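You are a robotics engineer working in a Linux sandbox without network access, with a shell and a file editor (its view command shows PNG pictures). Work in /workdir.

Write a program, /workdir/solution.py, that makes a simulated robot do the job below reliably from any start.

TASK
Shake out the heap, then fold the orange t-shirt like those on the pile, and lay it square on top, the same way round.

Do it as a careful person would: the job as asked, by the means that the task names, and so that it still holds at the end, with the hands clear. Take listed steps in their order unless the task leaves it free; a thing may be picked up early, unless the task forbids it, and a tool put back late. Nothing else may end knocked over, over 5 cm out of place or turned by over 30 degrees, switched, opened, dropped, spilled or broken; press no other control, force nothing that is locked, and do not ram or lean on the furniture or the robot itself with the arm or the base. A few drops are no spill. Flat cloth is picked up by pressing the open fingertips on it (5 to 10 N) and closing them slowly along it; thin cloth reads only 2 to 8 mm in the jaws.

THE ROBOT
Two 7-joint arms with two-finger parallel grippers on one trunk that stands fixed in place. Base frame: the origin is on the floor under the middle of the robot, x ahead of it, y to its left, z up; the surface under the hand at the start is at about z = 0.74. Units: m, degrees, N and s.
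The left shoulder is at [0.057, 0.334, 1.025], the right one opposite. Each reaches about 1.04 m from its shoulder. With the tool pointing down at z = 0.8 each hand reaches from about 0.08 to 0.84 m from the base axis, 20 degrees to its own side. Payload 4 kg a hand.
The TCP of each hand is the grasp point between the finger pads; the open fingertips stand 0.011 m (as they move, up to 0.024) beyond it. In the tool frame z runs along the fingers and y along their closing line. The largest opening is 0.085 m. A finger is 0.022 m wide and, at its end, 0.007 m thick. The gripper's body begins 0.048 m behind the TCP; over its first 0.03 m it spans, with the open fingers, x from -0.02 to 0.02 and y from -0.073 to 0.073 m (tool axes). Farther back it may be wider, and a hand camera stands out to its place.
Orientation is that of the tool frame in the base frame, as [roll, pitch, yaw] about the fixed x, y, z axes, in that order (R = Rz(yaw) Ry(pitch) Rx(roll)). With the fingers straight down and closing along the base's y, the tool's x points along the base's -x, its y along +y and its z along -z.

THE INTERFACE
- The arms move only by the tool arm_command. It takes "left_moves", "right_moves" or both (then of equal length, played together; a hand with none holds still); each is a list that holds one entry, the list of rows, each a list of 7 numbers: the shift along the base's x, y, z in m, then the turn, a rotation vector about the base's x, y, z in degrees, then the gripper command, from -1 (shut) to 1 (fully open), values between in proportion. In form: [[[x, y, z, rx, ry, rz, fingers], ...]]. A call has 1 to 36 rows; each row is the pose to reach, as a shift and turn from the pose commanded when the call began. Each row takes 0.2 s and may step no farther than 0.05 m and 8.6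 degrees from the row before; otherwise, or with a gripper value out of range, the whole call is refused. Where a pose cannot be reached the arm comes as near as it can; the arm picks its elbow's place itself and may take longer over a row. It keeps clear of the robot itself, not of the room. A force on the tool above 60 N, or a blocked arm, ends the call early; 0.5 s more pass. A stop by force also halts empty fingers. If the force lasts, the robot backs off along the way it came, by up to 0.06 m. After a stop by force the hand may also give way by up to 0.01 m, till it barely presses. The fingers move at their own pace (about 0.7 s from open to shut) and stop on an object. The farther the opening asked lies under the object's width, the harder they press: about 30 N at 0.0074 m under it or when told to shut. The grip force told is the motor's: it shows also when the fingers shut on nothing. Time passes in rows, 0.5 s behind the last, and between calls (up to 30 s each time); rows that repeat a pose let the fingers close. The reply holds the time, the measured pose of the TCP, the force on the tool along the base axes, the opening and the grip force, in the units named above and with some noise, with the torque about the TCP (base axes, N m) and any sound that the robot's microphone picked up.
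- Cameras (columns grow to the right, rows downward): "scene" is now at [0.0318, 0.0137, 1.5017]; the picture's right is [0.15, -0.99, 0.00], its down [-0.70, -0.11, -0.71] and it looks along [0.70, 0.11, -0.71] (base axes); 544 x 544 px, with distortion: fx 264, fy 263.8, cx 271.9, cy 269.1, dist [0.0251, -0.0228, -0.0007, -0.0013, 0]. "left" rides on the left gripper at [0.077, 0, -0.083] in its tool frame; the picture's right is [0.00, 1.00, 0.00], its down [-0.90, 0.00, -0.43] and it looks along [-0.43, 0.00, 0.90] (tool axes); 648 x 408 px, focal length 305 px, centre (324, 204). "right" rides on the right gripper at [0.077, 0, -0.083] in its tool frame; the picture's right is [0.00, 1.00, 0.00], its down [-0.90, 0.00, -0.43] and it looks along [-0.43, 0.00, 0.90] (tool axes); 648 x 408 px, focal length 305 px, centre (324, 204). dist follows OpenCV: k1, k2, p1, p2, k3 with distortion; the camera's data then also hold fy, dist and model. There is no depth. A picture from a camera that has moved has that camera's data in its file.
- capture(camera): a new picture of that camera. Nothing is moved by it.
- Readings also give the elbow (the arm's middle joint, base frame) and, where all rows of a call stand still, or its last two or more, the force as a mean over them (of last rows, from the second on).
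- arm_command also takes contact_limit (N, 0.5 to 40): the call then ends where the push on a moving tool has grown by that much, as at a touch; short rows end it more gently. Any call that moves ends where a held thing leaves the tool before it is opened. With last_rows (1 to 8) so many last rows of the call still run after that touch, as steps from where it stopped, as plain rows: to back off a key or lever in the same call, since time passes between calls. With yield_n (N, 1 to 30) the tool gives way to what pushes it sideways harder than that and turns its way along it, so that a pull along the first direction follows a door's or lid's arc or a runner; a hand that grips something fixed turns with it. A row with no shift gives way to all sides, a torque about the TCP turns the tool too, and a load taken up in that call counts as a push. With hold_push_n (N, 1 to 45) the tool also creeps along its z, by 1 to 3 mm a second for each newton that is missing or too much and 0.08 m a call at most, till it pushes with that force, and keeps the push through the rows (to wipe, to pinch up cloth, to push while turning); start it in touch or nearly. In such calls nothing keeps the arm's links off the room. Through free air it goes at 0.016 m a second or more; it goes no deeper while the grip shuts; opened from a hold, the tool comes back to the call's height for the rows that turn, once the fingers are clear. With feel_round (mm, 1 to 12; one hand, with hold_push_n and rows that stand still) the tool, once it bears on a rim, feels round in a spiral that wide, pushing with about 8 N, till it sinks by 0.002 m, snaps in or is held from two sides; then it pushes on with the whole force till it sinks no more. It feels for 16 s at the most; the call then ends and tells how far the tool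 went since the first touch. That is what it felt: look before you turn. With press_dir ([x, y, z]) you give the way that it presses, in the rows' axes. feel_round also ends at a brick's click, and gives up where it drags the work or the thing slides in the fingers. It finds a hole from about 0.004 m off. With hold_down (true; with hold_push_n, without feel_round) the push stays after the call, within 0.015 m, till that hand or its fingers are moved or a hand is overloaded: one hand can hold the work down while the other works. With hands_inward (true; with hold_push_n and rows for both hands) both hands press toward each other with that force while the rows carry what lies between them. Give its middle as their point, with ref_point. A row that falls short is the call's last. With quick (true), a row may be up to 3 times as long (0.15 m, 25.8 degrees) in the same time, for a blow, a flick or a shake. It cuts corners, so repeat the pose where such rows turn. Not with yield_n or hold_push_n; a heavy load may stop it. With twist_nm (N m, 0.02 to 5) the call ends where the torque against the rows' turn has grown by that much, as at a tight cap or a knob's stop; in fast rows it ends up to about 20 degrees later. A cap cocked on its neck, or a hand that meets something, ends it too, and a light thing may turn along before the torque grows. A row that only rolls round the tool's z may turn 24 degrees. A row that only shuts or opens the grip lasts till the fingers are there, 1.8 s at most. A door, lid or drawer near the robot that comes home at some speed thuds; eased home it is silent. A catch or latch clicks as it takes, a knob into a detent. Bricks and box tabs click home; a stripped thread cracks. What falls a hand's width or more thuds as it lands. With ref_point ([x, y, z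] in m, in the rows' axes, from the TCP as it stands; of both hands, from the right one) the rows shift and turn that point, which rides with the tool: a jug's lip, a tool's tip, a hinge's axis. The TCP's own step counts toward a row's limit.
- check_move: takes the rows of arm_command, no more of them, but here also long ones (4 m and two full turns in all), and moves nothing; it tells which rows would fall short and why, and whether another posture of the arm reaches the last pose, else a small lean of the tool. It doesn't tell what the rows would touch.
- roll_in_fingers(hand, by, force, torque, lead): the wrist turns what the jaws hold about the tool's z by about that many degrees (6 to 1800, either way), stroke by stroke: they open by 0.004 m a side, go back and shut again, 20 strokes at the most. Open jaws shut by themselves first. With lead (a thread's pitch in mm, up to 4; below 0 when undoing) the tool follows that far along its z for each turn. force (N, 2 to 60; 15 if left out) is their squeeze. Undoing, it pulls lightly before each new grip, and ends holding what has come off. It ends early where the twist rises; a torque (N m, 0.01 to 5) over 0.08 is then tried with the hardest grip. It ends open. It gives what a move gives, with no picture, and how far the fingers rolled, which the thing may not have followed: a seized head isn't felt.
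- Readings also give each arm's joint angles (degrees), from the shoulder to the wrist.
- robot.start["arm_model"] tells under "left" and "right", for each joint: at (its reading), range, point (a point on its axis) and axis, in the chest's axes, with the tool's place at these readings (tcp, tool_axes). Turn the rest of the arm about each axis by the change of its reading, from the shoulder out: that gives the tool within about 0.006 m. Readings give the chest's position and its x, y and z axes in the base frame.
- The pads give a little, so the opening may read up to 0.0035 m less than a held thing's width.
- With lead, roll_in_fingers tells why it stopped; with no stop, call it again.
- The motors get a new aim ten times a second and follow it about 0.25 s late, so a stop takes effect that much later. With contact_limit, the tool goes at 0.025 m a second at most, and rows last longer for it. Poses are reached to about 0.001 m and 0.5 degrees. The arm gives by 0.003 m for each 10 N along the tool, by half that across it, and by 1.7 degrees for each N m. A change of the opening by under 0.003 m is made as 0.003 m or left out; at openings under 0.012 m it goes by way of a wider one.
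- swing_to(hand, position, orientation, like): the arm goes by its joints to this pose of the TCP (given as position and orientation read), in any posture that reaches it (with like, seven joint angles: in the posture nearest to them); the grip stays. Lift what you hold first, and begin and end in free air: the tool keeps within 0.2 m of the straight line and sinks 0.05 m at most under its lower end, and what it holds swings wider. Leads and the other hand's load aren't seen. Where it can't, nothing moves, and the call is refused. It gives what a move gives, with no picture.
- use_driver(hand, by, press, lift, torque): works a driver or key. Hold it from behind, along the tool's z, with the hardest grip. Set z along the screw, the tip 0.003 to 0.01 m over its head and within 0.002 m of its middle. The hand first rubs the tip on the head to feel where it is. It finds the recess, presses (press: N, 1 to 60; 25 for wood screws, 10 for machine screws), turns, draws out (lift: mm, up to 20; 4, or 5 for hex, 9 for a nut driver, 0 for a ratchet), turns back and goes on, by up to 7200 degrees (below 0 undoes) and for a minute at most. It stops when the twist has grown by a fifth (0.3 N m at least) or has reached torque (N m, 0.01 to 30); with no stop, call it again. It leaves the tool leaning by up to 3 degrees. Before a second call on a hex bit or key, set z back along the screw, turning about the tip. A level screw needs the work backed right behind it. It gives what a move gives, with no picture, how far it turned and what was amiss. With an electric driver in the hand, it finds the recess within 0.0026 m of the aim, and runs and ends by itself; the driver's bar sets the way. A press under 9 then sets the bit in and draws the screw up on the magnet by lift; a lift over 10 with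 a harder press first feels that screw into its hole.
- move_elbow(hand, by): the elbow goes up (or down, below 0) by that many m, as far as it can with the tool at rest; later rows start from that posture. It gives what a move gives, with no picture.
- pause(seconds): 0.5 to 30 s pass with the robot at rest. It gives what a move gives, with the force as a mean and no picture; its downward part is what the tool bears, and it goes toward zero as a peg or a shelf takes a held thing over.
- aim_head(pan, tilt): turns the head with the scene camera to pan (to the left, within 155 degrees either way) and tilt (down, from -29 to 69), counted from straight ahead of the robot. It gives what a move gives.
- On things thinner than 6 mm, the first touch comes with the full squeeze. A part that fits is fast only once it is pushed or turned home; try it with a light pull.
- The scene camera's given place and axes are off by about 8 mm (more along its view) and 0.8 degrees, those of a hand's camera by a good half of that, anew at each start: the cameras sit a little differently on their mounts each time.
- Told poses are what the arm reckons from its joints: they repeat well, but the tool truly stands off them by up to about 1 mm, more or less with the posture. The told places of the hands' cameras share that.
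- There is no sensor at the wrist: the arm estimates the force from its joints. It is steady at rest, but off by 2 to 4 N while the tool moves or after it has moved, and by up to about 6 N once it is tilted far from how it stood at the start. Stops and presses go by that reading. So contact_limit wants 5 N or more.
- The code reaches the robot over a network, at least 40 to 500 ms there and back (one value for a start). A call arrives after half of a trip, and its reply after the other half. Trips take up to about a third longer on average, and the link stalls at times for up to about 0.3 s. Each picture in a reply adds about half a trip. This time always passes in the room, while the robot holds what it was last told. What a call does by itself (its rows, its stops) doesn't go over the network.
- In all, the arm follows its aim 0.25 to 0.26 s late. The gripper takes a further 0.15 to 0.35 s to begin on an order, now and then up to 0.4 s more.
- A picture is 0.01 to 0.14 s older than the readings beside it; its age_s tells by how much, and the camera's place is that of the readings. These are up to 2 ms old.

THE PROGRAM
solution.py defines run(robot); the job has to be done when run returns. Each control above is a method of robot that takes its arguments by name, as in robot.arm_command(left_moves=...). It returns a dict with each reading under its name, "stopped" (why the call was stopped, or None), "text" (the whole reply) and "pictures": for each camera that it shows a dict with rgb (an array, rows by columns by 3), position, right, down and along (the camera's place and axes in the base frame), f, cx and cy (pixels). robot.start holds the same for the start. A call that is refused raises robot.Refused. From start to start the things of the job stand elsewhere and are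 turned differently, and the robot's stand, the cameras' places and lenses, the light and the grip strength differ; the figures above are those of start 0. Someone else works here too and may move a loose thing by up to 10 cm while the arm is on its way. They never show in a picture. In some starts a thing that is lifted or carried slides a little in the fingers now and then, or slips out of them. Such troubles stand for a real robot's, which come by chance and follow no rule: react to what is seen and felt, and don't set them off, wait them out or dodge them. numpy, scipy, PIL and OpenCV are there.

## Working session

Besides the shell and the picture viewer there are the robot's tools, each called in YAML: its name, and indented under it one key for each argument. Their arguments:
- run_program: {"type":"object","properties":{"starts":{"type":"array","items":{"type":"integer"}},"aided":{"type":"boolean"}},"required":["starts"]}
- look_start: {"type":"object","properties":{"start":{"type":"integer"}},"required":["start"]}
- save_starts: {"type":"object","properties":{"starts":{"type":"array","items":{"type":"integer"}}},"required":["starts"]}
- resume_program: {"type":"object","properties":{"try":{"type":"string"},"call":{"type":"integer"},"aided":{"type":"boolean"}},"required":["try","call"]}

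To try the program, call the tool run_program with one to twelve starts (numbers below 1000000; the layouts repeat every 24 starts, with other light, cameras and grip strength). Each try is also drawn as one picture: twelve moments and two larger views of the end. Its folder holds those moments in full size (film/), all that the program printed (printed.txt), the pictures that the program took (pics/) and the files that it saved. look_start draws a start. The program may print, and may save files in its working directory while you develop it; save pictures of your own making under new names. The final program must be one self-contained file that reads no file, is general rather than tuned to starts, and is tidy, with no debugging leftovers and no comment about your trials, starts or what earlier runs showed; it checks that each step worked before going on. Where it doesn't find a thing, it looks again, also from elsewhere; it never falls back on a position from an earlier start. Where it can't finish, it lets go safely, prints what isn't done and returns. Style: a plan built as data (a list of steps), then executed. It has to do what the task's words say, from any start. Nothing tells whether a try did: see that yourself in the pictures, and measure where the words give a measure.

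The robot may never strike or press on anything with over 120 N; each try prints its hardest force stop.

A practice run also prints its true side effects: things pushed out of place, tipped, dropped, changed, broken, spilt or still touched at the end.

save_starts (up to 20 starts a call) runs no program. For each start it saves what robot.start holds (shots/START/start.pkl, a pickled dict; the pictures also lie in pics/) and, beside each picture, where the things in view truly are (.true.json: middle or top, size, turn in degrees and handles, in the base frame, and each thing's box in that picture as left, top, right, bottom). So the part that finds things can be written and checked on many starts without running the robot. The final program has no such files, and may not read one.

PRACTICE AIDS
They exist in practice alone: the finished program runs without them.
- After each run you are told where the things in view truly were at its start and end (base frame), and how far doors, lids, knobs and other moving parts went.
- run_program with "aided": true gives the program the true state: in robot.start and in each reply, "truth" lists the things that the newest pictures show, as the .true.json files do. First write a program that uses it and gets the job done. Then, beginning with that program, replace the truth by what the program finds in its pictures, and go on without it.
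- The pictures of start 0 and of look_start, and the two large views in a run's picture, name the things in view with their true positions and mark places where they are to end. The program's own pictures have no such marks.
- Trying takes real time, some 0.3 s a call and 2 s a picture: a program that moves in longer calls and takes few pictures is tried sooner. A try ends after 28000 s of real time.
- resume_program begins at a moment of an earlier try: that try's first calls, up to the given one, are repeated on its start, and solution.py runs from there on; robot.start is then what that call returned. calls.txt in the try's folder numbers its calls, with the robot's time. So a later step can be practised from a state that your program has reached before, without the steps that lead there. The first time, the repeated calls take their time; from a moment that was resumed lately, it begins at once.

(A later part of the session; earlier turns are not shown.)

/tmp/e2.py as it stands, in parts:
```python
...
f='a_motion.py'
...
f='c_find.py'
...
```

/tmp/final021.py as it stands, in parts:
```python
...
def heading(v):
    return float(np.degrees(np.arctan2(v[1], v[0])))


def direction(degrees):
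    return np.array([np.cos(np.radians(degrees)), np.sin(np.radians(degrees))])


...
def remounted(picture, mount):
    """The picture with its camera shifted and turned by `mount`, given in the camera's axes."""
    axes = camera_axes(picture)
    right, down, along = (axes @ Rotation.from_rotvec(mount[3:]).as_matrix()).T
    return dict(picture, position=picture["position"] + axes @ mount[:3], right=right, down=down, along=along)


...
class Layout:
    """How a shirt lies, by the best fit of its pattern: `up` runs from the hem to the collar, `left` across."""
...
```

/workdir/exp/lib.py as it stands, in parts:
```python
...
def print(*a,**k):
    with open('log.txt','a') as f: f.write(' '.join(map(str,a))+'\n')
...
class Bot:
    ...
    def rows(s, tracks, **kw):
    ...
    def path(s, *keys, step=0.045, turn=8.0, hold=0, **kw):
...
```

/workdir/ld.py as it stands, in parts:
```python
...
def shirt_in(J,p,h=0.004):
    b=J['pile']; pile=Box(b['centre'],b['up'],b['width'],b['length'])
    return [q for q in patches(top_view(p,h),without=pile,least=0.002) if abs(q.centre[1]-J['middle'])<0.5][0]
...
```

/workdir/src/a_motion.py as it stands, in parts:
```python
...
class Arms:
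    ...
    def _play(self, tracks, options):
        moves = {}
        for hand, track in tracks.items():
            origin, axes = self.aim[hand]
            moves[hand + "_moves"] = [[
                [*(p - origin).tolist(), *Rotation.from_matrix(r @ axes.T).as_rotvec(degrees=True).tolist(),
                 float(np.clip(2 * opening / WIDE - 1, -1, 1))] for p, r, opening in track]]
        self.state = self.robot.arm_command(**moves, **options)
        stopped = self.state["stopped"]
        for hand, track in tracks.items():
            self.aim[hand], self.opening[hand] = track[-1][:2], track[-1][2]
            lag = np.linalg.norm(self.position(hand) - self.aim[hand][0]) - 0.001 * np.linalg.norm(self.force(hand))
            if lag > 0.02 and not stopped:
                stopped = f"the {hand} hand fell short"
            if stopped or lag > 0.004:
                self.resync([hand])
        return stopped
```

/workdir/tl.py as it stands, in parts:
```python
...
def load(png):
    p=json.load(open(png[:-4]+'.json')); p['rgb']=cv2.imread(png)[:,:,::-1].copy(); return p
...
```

View /workdir/view/a.png

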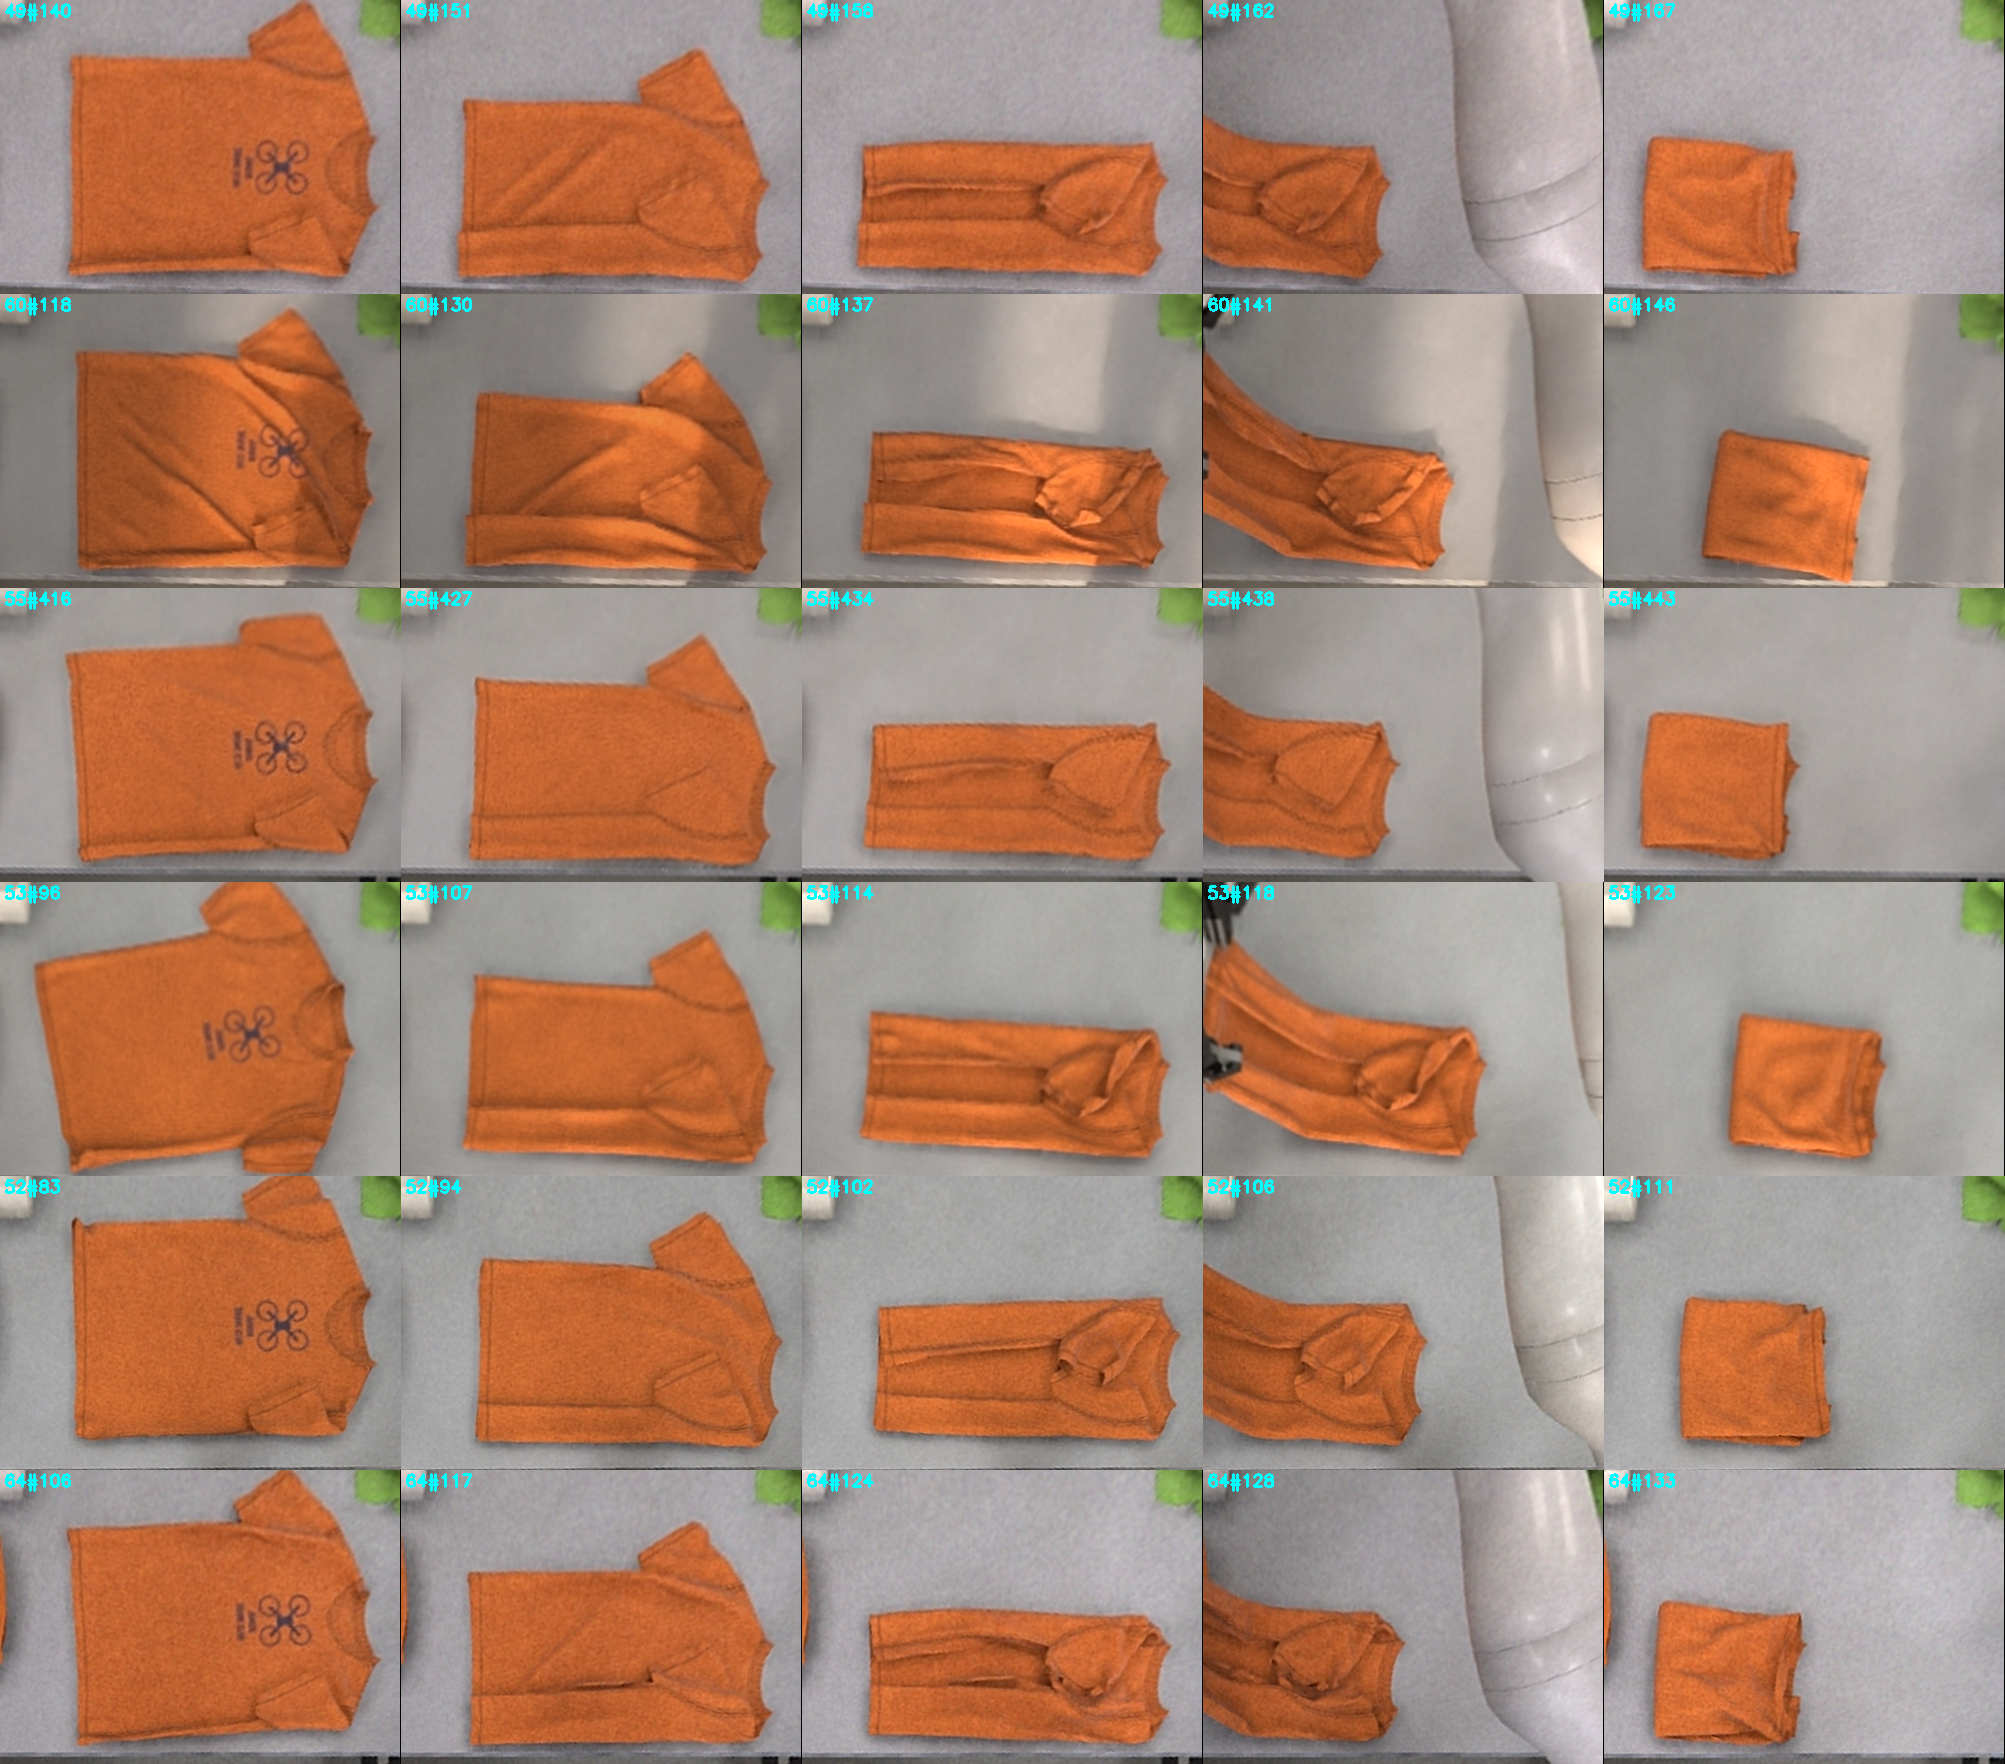

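```bash
cd /workdir; cat > /tmp/lt.py <<'E'
import sys; sys.path.insert(0,'/workdir')
import ld
from ld import *
ld.log=lambda *a:None
R=pickle.load(open('/tmp/R21.pkl','rb')); rows={}
def lat(name):
    c=[l.split() for l in open(f'/workdir/runs/{name}/calls.txt')]
    return np.mean([float(b[1])-float(a[1]) for a,b in zip(c,c[1:]) if b[3]=='capture' and a[3]=='arm_command'])/1.5
def add(name,J,p):
    try:
        s=shirt_in(J,p,0.005)
        if s.area<0.135: return
        L=Layout(s,direction(-90)); a=heading(L.up)
        rows.setdefault(name,[]).append((a,s.area))
    except Exception as e: pass
for name,(J,M) in R.items():
    done='Done' in open(f'/workdir/runs/{name}/printed.txt').read().strip().split('\n')[-1][:5]
    for m in (M[:-6] if done else M):
        if m['kind']=='laid': add(name,J,dict(remounted(load(m['file']),J['mounts']['scene']),camera='scene'))
for k in (19,20):
    for d in pickle.load(open(f'/tmp/D{k}.pkl','rb')): add(d['n'].split('#')[0].replace('.','_start'),d['J'],d['p'])
for name in sorted(rows,key=lat):
    r=np.array(rows[name]); f=lambda m:' '.join(f'{x*1000:.0f}' for x in r[m,1])
    print(f'{name} lat{lat(name):.2f} | side2',f((r[:,0]<-81)&(r[:,0]>-100)),'| side1',f((r[:,0]<-55)&(r[:,0]>-81)),'| hem',f(abs(r[:,0])<20))
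E
python /tmp/lt.py
```

```text
021_start49 lat0.06 | side2 175 169 | side1 166 | hem 147
019_start12 lat0.06 | side2 159 | side1 165 173 | hem 154 156
019_start11 lat0.06 | side2 178 171 169 | side1  | hem 161 168
021_start55 lat0.06 | side2 167 158 | side1 153 154 160 159 161 168 | hem 148 157 162 159 160 161
021_start51 lat0.08 | side2 140 152 148 137 | side1 151 151 161 157 167 169 172 158 | hem 161 146 160 148 159 150 151 152
019_start3 lat0.08 | side2 162 | side1 171 | hem 158
019_start9 lat0.08 | side2 165 | side1 166 | hem 152
021_start60 lat0.08 | side2 163 161 | side1 165 | hem 149
021_start67 lat0.08 | side2  | side1 158 173 | hem 159 156
021_start58 lat0.09 | side2  | side1 166 161 | hem 157
019_start7 lat0.09 | side2  | side1 167 | hem 148
021_start63 lat0.10 | side2 153 148 154 148 155 158 154 153 153 153 158 155 146 | side1 155 142 147 164 | hem 142 149 145 142 148 144
021_start48 lat0.12 | side2  | side1 168 157 157 | hem 153
021_start52 lat0.12 | side2 166 | side1 160 | hem 149
019_start17 lat0.13 | side2  | side1 170 | hem 164
019_start10 lat0.14 | side2 165 161 | side1 165 | hem 151
020_start28 lat0.14 | side2 169 | side1 151 167 | hem 156 169 166
020_start29 lat0.16 | side2 150 | side1 163 177 | hem 172 170
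020_start26 lat0.16 | side2 169 | side1 166 | hem 164
020_start32 lat0.16 | side2 169 160 | side1  | hem 
021_start53 lat0.18 | side2  | side1 174 | hem 157
020_start44 lat0.19 | side2 143 | side1 149 162 149 | hem 150 155
020_start40 lat0.19 | side2 166 163 142 161 | side1 159 178 165 | hem 149 172
021_start71 lat0.22 | side2  | side1 157 168 157 163 149 | hem 153 158 155 156
021_start64 lat0.22 | side2 166 164 | side1 175 | hem 166
020_start24 lat0.23 | side2  | side1  | hem 
019_start19 lat0.23 | side2  | side1 162 | hem 143 160 137
020_start45 lat0.23 | side2 172 171 | side1 179 | hem 173
019_start6 lat0.26 | side2  | side1 169 | hem 169
020_start42 lat0.27 | side2 151 156 142 | side1 162 | hem 139 147
020_start37 lat0.28 | side2  | side1 166 | hem 163
019_start23 lat0.28 | side2  | side1 170 | hem 162 172 167
019_start15 lat0.29 | side2  | side1  | hem 152
019_start1 lat0.30 | side2 169 | side1 146 | hem 146
020_start46 lat0.36 | side2  | side1 155 163 | hem 
020_start38 lat0.36 | side2 166 167 | side1 175 | hem 168
```

```bash
cd /workdir; ls; ls src; wc -l src/*.py solution.py; cat src/a_motion.py
```

```text
exp
kin.py
layouts.pkl
ld.py
lg.py
mock.py
mrun.py
pics
runs
shots
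solution.py
src
start0
tl.py
view
vw.py
a_motion.py
b_vision.py
c_find.py
d_pattern.py
dev.py
e_job.py
f_steps.py
final.py
mk.sh
old
old2
old3
res.sh
t1.py
t2.py
t3.py
t4.py
t9.py
x1.py
   261 src/a_motion.py
   108 src/b_vision.py
   278 src/c_find.py
    76 src/d_pattern.py
    43 src/dev.py
   248 src/e_job.py
   261 src/f_steps.py
    29 src/final.py
    14 src/t1.py
     0 src/t2.py
     5 src/t3.py
     6 src/t4.py
     3 src/t9.py
    41 src/x1.py
  1127 solution.py
  2500 total
"""Shake out the heap, fold the orange t-shirt and lay it on the pile.

The shirt is shaken and laid out, each time by a better edge, until it lies flat on its back. Both sides and then the
hem are folded over its back, and it is turned onto the pile. PLAN, at the end, lists the steps.
Units are m, degrees, N and s; places are given in the base frame.
"""
from collections import namedtuple
from contextlib import suppress

import cv2
import numpy as np
from scipy.ndimage import maximum_filter1d
from scipy.optimize import least_squares
from scipy.spatial.distance import cdist
from scipy.spatial.transform import Rotation
from scipy.stats import theilslopes

TABLE = 0.74
PILE_HEIGHT = 0.041
HANDS = ("left", "right")
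SIDE = {"left": 1, "right": -1}
OTHER = {"left": "right", "right": "left"}
SHOULDER = {h: np.array([0.057, 0.334 * SIDE[h], 1.025]) for h in HANDS}
WRIST_BACK, WRIST_NEAREST, WRIST_FARTHEST = 0.31, 0.27, 0.705
CAMERA_MOUNT = np.array([0.077, 0.0, -0.083])
CLEAR_VIEW = np.array([-0.23, 0.0, 0.973])
WIDE, SHUT = 0.085, 0.0
HOME_JOINTS = np.array([-52, 34, -63, 82, 30, 82, -11])

# The outline of a flat t-shirt (toward the collar, to the left) and the middle of its print.
HALF_PATTERN = np.array([[0.0, 0.18], [0.28, 0.18], [0.258, 0.235], [0.345, 0.285], [0.405, 0.18], [0.445, 0.06],
                         [0.427, 0.03]])
PATTERN = np.vstack([HALF_PATTERN, HALF_PATTERN[::-1] * [1, -1]]) - [0.22, 0]
PRINT = np.array([0.08, 0.0])
FOLDED_WIDTH, FOLDED_LENGTH, HEM_WIDTH = 0.215, 0.244, 0.206
TOWARD_ROBOT = np.array([-1.0, 0.0])

# A way to hold the shirt up: how far the hands draw apart at most (in all, and from where they gripped), how much the
# fingers lean inward, the path that lays it down (distance beyond the laying place, height), and where the collar
# points then.
Hold = namedtuple("Hold", "span draw splay path collar")
BY_TIPS = Hold(0.46, 0.46, 20, ((0.415, 0.44), (0.365, 0.325), (0.09, 0.05), (0, 0.01)), -90)
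BY_TOP = Hold(0.46, 0.04, 20, ((0.51, 0.47), (0.49, 0.41), (0.36, 0.33), (0.08, 0.05), (0, 0.01)), 180)
BY_HEM = Hold(0.33, 0.07, 15, ((0.51, 0.49), (0.49, 0.42), (0.4, 0.35), (0.115, 0.055), (0.025, 0.009)), 0)
BY_SIDE = Hold(0.425, 0.025, 10, ((0.53, 0.48), (0.49, 0.35), (0.3, 0.27), (0.07, 0.055), (0, 0.008)), -90)
BY_CREASE = Hold(0.47, 0.015, 0, ((0.45, 0.42), (0.39, 0.29), (0.25, 0.22), (0.065, 0.05), (0, 0.006)), -90)

# When to give up: after so many setbacks, or so many seconds (sooner, if a stacked shirt would have to be folded anew).
MOST_SETBACKS, LAST_TRY, LAST_FRESH_START = 16, 1200, 750


class Setback(Exception):
    """A step did not give what the next one needs."""


class Tangle(Setback):
    """The shirt has to be shaken out anew."""


def require(condition, trouble, kind=Setback):
    if not condition:
        raise kind(trouble)


# ---------------------------------------------------------------- geometry

def unit(v):
    return np.asarray(v, float) / max(np.linalg.norm(v), 1e-9)


def heading(v):
    return float(np.degrees(np.arctan2(v[1], v[0])))


def direction(degrees):
    return np.array([np.cos(np.radians(degrees)), np.sin(np.radians(degrees))])


def across(v):
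    """The plane vector v, turned a quarter to the left."""
    return np.array([-v[1], v[0]])


def above(xy, height):
    return np.array([xy[0], xy[1], TABLE + height])


def nearest_turn(angle, wanted, period=180.0):
    return wanted + (angle - wanted + period / 2) % period - period / 2


def line_turn(left, right):
    """How far the line between two hands is turned from lying side by side."""
    return nearest_turn(heading(left - right) - 90, 0, 360)


def tilt(lean):
    return Rotation.from_rotvec([lean[1], -lean[0], 0], degrees=True).as_matrix()


def tool(yaw, lean=(0.0, 0.0)):
    """Fingers down with the hand camera on the side `yaw`; the tips then lean out by `lean` (x, y degrees)."""
    return tilt(lean) @ Rotation.from_euler("z", yaw, degrees=True).as_matrix() @ np.diag([1.0, -1.0, -1.0])


def in_reach(hand, point, axes, margin=0.0):
    """Whether the wrist is within the arm's range and not bent too far."""
    arm = point - WRIST_BACK * axes[:, 2] - SHOULDER[hand]
    length, bend = np.linalg.norm(arm), np.degrees(np.arccos(unit(arm) @ axes[:, 2]))
    spare = WRIST_FARTHEST + margin - length
    return length > WRIST_NEAREST - margin and spare > 0 and bend < 120 + 115 * spare


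def outwards(hand, point):
    """The way to lean the fingers so that the wrist comes into the arm's range."""
    offset = point[:2] - SHOULDER[hand][:2]
    return unit(offset) * (1 if np.linalg.norm(offset) > 0.38 or point[2] > TABLE + 0.25 else -1)


def reachable(hand, point, axes, opening):
    """The pose, leaning about its fingertips as much more as the arm needs to get there."""
    tips = point + fingertip(opening) * axes[:, 2]
    for more in range(91):
        leaning = tilt(more * outwards(hand, tips)) @ axes
        point = tips - fingertip(opening) * leaning[:, 2]
        if in_reach(hand, point, leaning):
            break
    return point, leaning, opening


def grip_pose(tips, yaw, lean=(0.0, 0.0)):
    """The hand with its shut fingertips at a point."""
    axes = tool(yaw, lean)
    return tips - fingertip(SHUT) * axes[:, 2], axes


def view_pose(hand, target, distance, yaw=0.0, lean=13.0):
    """The open hand placed so that its camera sees the target clear of the fingers."""
    for more in range(0, 61, 2):
        axes = tool(yaw, lean * direction(yaw) + more * outwards(hand, target))
        point = target - axes @ (distance * CLEAR_VIEW + CAMERA_MOUNT)
        if in_reach(hand, point, axes):
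            break
    return point, axes, WIDE


def pinch_pose(hand, xy, closing, opening, yaw_near=0.0, height=0.0, lean_near=0.0):
    """Both fingertips pressed down about xy, closing along `closing` or as nearly so as the arm can reach."""
    wanted = nearest_turn(heading(closing) + 90, yaw_near)
    choices = sorted(((turn, lean) for turn in range(-90, 91, 5) for lean in range(-24, 37, 2)),
                     key=lambda c: 2 * abs(c[0]) + abs(c[1] - lean_near))
    for turn, lean in choices:
        way = direction(wanted + turn)
        axes = tool(wanted + turn, lean * way)
        tips = above(xy + way * np.clip(lean, -15, 15) * 0.0004, height + 0.011 * np.sin(np.radians(abs(lean))))
        point = tips - fingertip(opening) * axes[:, 2]
        if in_reach(hand, point, axes):
            return point, axes, opening
    raise Tangle("the cloth lies out of reach")


def fingertip(opening):
    """How far the fingertips stand beyond the TCP."""
    return 0.011 + 0.0135 * (1 - (opening / WIDE) ** 2)


# ------------------------------------------------------------------ motion

class Arms:
    """Moves the hands through absolute poses: (position, axes, opening), None to keep."""

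    def __init__(self, robot):
        self.robot = robot
        self.state = robot.start
        self.aim, self.home = {}, {h: np.array([0.5, 0.45 * SIDE[h], 1.03]) for h in HANDS}
        self.opening = {h: self.gap(h) if self.gap(h) > 0.012 else SHUT for h in HANDS}
        self.resync()

    def position(self, hand):
        return np.array(self.state[hand + "_position"])

    def axes(self, hand):
        return Rotation.from_euler("xyz", self.state[hand + "_orientation"], degrees=True).as_matrix()

    def tips(self, hand):
        return self.position(hand) + fingertip(self.opening[hand]) * self.axes(hand)[:, 2]

    def yaw(self, hand):
        """The yaw that `tool` would be given for the hand as it stands."""
        axes = self.aim[hand][1]
        return heading(Rotation.align_vectors([[0, 0, -1]], [axes[:, 2]])[0].apply(axes[:, 0]))

    def force(self, hand):
        return np.array(self.state[hand + "_force"])

    def gap(self, hand):
        return self.state[hand + "_finger_gap"]

    def holds(self, hand):
        return self.opening[hand] == SHUT and self.gap(hand) > 0.0006

    def resync(self, hands=HANDS):
        for hand in hands:
            self.aim[hand] = (self.position(hand), self.axes(hand))

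    def wait(self, seconds):
        self.state = self.robot.pause(seconds=seconds)

    def unwind(self, hand):
        """Swing an empty hand home, if its arm has drifted toward the limits of its joints."""
        if np.abs(self.state[hand + "_joint angles"] - HOME_JOINTS).max() > 32:
            with suppress(self.robot.Refused):
                self.state = self.robot.swing_to(hand=hand, position=self.home[hand].tolist(),
                                                 orientation=[180, 0, 0], like=HOME_JOINTS.tolist())
                self.resync([hand])

    def move(self, *keys, step=0.045, hold=0, **options):
        """Pass through the keys, each {hand: pose} and maybe its own "step". Tells why it stopped."""
        hands = [h for h in HANDS if any(h in key for key in keys)]
        tracks = {h: [(*self.aim[h], self.opening[h])] for h in hands}
        for key in keys:
            legs, rows = {}, 1
            for hand in hands:
                start = tracks[hand][-1]
                given = (*key.get(hand, ()), None, None, None)
                end = [old if new is None else new for old, new in zip(start, given)]
                if not in_reach(hand, *end[:2], margin=0.004):
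                    end = reachable(hand, *end)
                turn = Rotation.from_matrix(end[1] @ start[1].T).as_rotvec()
                need = max(np.linalg.norm(end[0] - start[0]) / key.get("step", step),
                           np.degrees(np.linalg.norm(turn)) / 8.0)
                rows = max(rows, int(np.ceil(need - 1e-6)))
                legs[hand] = start, end, turn
            for hand, (start, end, turn) in legs.items():
                for part in np.arange(1, rows + 1) / rows:
                    tracks[hand].append((start[0] + part * (end[0] - start[0]),
                                         Rotation.from_rotvec(part * turn).as_matrix() @ start[1], end[2]))
        tracks = {h: track[1:] + track[-1:] * hold for h, track in tracks.items()}
        for first in range(0, len(tracks[hands[0]]), 36):
            stopped = self._play({h: track[first:first + 36] for h, track in tracks.items()}, options)
            if stopped:
                return stopped
        return None

    def _play(self, tracks, options):
        moves = {}
        for hand, track in tracks.items():
            origin, axes = self.aim[hand]
            moves[hand + "_moves"] = [[
                [*(p - origin).tolist(), *Rotation.from_matrix(r @ axes.T).as_rotvec(degrees=True).tolist(),
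                 float(np.clip(2 * opening / WIDE - 1, -1, 1))] for p, r, opening in track]]
        self.state = self.robot.arm_command(**moves, **options)
        stopped = self.state["stopped"]
        for hand, track in tracks.items():
            self.aim[hand], self.opening[hand] = track[-1][:2], track[-1][2]
            lag = np.linalg.norm(self.position(hand) - self.aim[hand][0]) - 0.001 * np.linalg.norm(self.force(hand))
            if lag > 0.02 and not stopped:
                stopped = f"the {hand} hand fell short"
            if stopped or lag > 0.004:
                self.resync([hand])
        return stopped
```

```bash
cd /workdir; cat src/e_job.py
```

```text
# ----------------------------------------------------------------- handling

class Job:
    """What is known about the table, and the moves that all steps share."""

    def __init__(self, robot):
        self.robot, self.arms = robot, Arms(robot)
        self.mounts = {}
        self.pile = self.pile_edge = self.front = self.near = self.others = None
        self.middle = np.inf
        self.cloth = self.span = self.twists = self.crease = None
        self.up, self.lays, self.over_pile = np.zeros(2), [], False

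    def elapsed(self):
        return self.arms.state["clock"] - self.robot.start["clock"]

    def picture(self, camera):
        picture = dict(self.robot.capture(camera=camera)["pictures"][camera], camera=camera)
        if camera == "scene":
            picture["arm_points"] = []
            for hand in HANDS:
                tcp, back = self.arms.position(hand), -self.arms.axes(hand)[:, 2]
                joints = [tcp + 0.06 * back, tcp + WRIST_BACK * back, self.arms.state[hand + "_elbow"], SHOULDER[hand]]
                picture["arm_points"] += [p for a, b in zip(joints, joints[1:]) for p in np.linspace(a, b, 12)]
        return remounted(picture, self.mounts.get(camera, np.zeros(6)))

    def look(self, hand, xy, distance):
        """A picture from above with one hand's camera."""
        self.go({hand: view_pose(hand, above(xy, 0), distance)}, hold=1)
        return self.picture(hand)

    def note_pile(self, picture, least=0.0):
        """Take the pile's place from a picture, if it shows and has moved that far; the work is done beside it."""
        old = self.pile
        pile = find_pile(picture, old and old.centre)
        if pile is None or (old and (pile.up @ old.up < 0.8 or np.linalg.norm(pile.centre - old.centre) < least)):
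            return False
        self.pile, self.pile_edge = pile, pile.corners()[:, 1].min()
        self.keep_right_of(self.pile_edge - 0.325)
        return True

    def keep_right_of(self, y):
        """Move the lane in which the shirt is laid out, if it lies to the left of y."""
        self.middle = min(self.middle, y)
        self.arms.home["right"][1] = min(self.middle - 0.32, -0.45)

    def overview(self, least=0.015):
        """A picture with the head camera, from which the pile's place is kept up to date."""
        picture = self.picture("scene")
        self.note_pile(picture, least)
        return picture

    def pieces(self, height, picture=None):
        """The orange pieces beside the pile, taken to lie that high; the largest first."""
        return [p for p in patches(top_view(picture or self.picture("scene"), height), without=self.pile, least=0.002)
                if abs(p.centre[1] - self.middle) < 0.5 and p.centre[0] > self.front - 0.05]

    def shirt(self, height, picture=None):
        found = self.pieces(height, picture)
        require(found, "the shirt is not in view")
        self.cloth = found[0].centre
        return found[0]

    def search(self, height):
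        """Look for the shirt with the hands' cameras, where the head camera does not show it."""
        for hand in HANDS:
            found = self.pieces(height, self.look(hand, self.lane(self.near + 0.2) + [0, 0.12 * SIDE[hand]], 0.42))
            self.park([hand])
            if found:
                return found[0]
        raise Setback("the shirt is not in view")

    def is_clear(self, places):
        """Which of the places lie on the table, away from the pile and from other cloth."""
        places = np.asarray(places)
        away = cdist(places, self.others).min(axis=1) > 0.028 if len(self.others) else True
        return away & (self.pile.outside(places) > 0.025) & (places[:, 0] > self.front + 0.01)

    def lane(self, x):
        return np.array([x, self.middle])

    def holding(self):
        return [hand for hand in HANDS if self.arms.holds(hand)]

    def go(self, *keys, **options):
        """Move, and see that the move ran through and that each hand still has what it had."""
        had = self.holding()
        stopped = self.arms.move(*keys, **options)
        if any(self.arms.opening[hand] == SHUT and not self.arms.holds(hand) for hand in had):
            raise Tangle("the cloth slipped out of the fingers")
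        if stopped and "contact_limit" not in options:
            raise Setback(stopped)
        return stopped

    def shifted(self, hands, shift, opening=None):
        return {hand: (self.arms.aim[hand][0] + shift, None, opening) for hand in hands}

    def raised(self, hands, height):
        return {hand: (np.maximum(self.arms.aim[hand][0], [-1, -1, TABLE + height]),) for hand in hands}

    def park(self, hands=HANDS):
        """Take empty hands up and out of the head camera's view."""
        self.go(self.raised(hands, 0.15), {h: (self.arms.home[h], tool(0), WIDE) for h in hands})
        for hand in hands:
            self.arms.unwind(hand)

    def let_go(self, hands):
        if hands:
            self.arms.move(self.shifted(hands, [0, 0, 0.003], 0.05))
            self.arms.move(self.raised(hands, 0.15))
            for hand in hands:
                self.arms.unwind(hand)
            self.park(hands)

    def release(self):
        """Put down whatever the hands hold, and take them clear."""
        held = self.holding()
        if held and self.arms.tips(held[0])[2] > TABLE + 0.06:
            self.let_go([hand for hand in HANDS if hand not in held])
            shift = above(self.lane(self.near + 0.15), 0.05) - np.mean([self.arms.tips(h) for h in held], axis=0)
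            self.arms.move(self.shifted(held, shift * [1, 1, 0]), self.shifted(held, shift))
        self.let_go(HANDS)

    def pinch(self, poses):
        """Press the open fingertips on the cloth and close them; a hand that missed tries again a little farther in."""
        def lifted(height):
            return {h: (p + [0, 0, height], axes, gap) for h, (p, axes, gap) in poses.items()}

        approach = [lifted(0.08), lifted(0.02)]
        for _ in range(3):
            self.go(*approach, dict(lifted(0.0), step=0.008))
            note(self.arms, "down")
            firmer = {h: np.clip(0.0004 * (6 - self.arms.force(h)[2]), 0, 0.0025) for h in poses}
            self.go({h: (p + [0, 0, 0.002 - firmer[h]], axes, SHUT) for h, (p, axes, _) in poses.items()})
            if any(self.arms.gap(hand) > 0.012 for hand in poses):
                self.arms.wait(0.8)
            note(self.arms, "closed")
            poses = {h: (p + [*0.009 * unit(self.cloth - p[:2]), -0.001], axes, gap)
                     for h, (p, axes, gap) in poses.items() if not self.arms.holds(h)}
            if not poses:
                return
            note(self.arms, "== #0 MISS")
            self.go(self.shifted(poses, [0, 0, 0.025]))
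            self.go(lifted(0.025))
            approach = [lifted(0.016)]
        raise Setback("the fingers did not get hold of the cloth")

    def take_tip(self, hand, guess, outward):
        """Look closely at a tip of the cloth and pinch it from both flanks."""
        tip, way = self.shirt(0.006, self.look(hand, guess, 0.26)).tip(guess, outward, 0.06)
        log("tip", hand, guess, outward, tip, way)
        self.pinch({hand: pinch_pose(hand, tip - 0.014 * way, across(way), 0.04, heading(tip - SHOULDER[hand][:2]))})

    def line_poses(self, grips, opening, height=0.0, lean=0.0):
        """The poses to pinch at two places, left hand first, with the wrists set so that they can come side by side."""
        places = [place for place, _ in grips]
        require(self.is_clear(places).all(), "something is in the way where the shirt has to be taken", Tangle)
        require(abs(line_turn(*places)) < 112, "the arms would have to cross", Tangle)
        return {h: pinch_pose(h, place, closing, opening, line_turn(*places) / 2 - 30 * SIDE[h], height, lean * SIDE[h])
                for h, (place, closing) in zip(HANDS, grips)}

    def can_take(self, grips):
        try:
            return bool(grips and self.line_poses(grips, 0.04))
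        except Tangle:
            return False

    def take_line(self, *how):
        self.pinch(self.line_poses(*how))

    def lift_and_lay(self, hold, grips, opening=0.04, slack=0.01):
        self.take_line(grips, opening)
        most = min(hold.span, np.linalg.norm(grips[0][0] - grips[1][0]) + hold.draw)
        self.carry(self.lane(self.near + 0.26), hold.path[0][1] + 0.07, 0, hold.splay, slack, most)
        self.lay(hold, most)

    def held_line(self):
        """The middle and the turn of the line between the hands; notes its length and how the wrists stand to it."""
        left, right = (self.arms.tips(hand)[:2] for hand in HANDS)
        turn = line_turn(left, right)
        self.span = float(np.linalg.norm(left - right))
        self.twists = {hand: self.arms.yaw(hand) - turn for hand in HANDS}
        return (left + right) / 2, turn

    def line(self, middle, height, turn, splay):
        """Both hands holding their line of cloth: side by side, or turned from there to the left."""
        left = direction(90 + turn)
        ends = {h: above(middle + SIDE[h] * self.span / 2 * left, height) for h in HANDS}
        return {h: grip_pose(ends[h], self.twists[h] + turn, -splay * SIDE[h] * left) for h in HANDS}

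    def carry(self, end, height, turn, splay, slack=0.0, most=1.0):
        """Lift the line of cloth and take it to another place and turn."""
        start, turned = self.held_line()
        self.span = min(self.span - slack, most)
        low = self.arms.tips("left")[2] - TABLE
        keys = []
        for rise, part in ((0.15, 0.03), (0.35, 0.15), (0.55, 0.35), (0.75, 0.55), (0.9, 0.8), (1, 1)):
            middle = start + part * (end - start)
            keys.append(self.line(middle, low + rise * (height - low), turned + part * (turn - turned), splay))
        self.go(*keys)

    def shake(self, hands):
        strokes = [self.shifted(hands, [0, 0, z]) for z in (-0.09, -0.09, 0, 0) * 2]
        self.go(*strokes, step=0.1, quick=True)

    def stretch(self, most):
        """Draw the hands apart until the cloth between them is taut."""
        if self.span < most - 0.004:
            apart = {h: (self.arms.aim[h][0] + [0, SIDE[h] * (most - self.span) / 2, 0],) for h in HANDS}
            taut = self.go(apart, step=0.01, contact_limit=5)
            self.span = self.arms.tips("left")[1] - self.arms.tips("right")[1] - (0.01 if taut else 0)
            note(self.arms, f"stretch {self.span:.3f}")

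    def lay(self, hold, span):
        """Shake the hanging shirt and pull it taut; lower it while drawing it over the table, and let go."""
        self.lays.append(hold)
        self.up = direction(hold.collar)
        self.shake(HANDS)
        self.stretch(span)
        snap(self, "hang")
        start, *path = [self.line(self.lane(self.near + x), height, 0, hold.splay) for x, height in hold.path]
        self.go(start, hold=2)
        self.go(*path, step=0.035)
        self.set_down(TOWARD_ROBOT)

    def set_down(self, way, rim=0.028):
        """Release a laid edge, brush the rim that was in the jaws flat along `way`, and go clear."""
        self.go(self.shifted(HANDS, [0, 0, 0], 0.024))
        self.go(self.shifted(HANDS, [*(rim + 0.008) * way, 0]),
                self.shifted(HANDS, [*(rim + 0.03) * way, 0.04]), step=0.015)
        self.park()

    def turn_over(self, ends, flaps, out, height, splay=0.0):
        """Carry the held edge in an arc over a fold line, which lies `flaps` from the `ends` toward `out`."""
        left = unit(ends[0] - ends[1])
        keys = [{} for _ in range(8)]
        for hand, end, flap in zip(HANDS, ends, flaps):
            start, yaw = self.arms.tips(hand)[:2], self.arms.yaw(hand)
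            fold = end + flap * out
            first = np.arccos(np.clip((start - fold) @ out / flap, -1, 1))
            aside = (start - fold) @ across(out) * across(out)
            for key, part in zip(keys, np.linspace(0, 1, 9)[1:]):
                angle = first + part * (np.pi - first)
                place = fold + flap * np.cos(angle) * out + (1 - part) * aside
                rise = part * height + 0.72 * flap * np.sin(angle)
                key[hand] = grip_pose(above(place, rise), yaw, -splay * SIDE[hand] * left)
        self.go(*keys, step=0.03)
```

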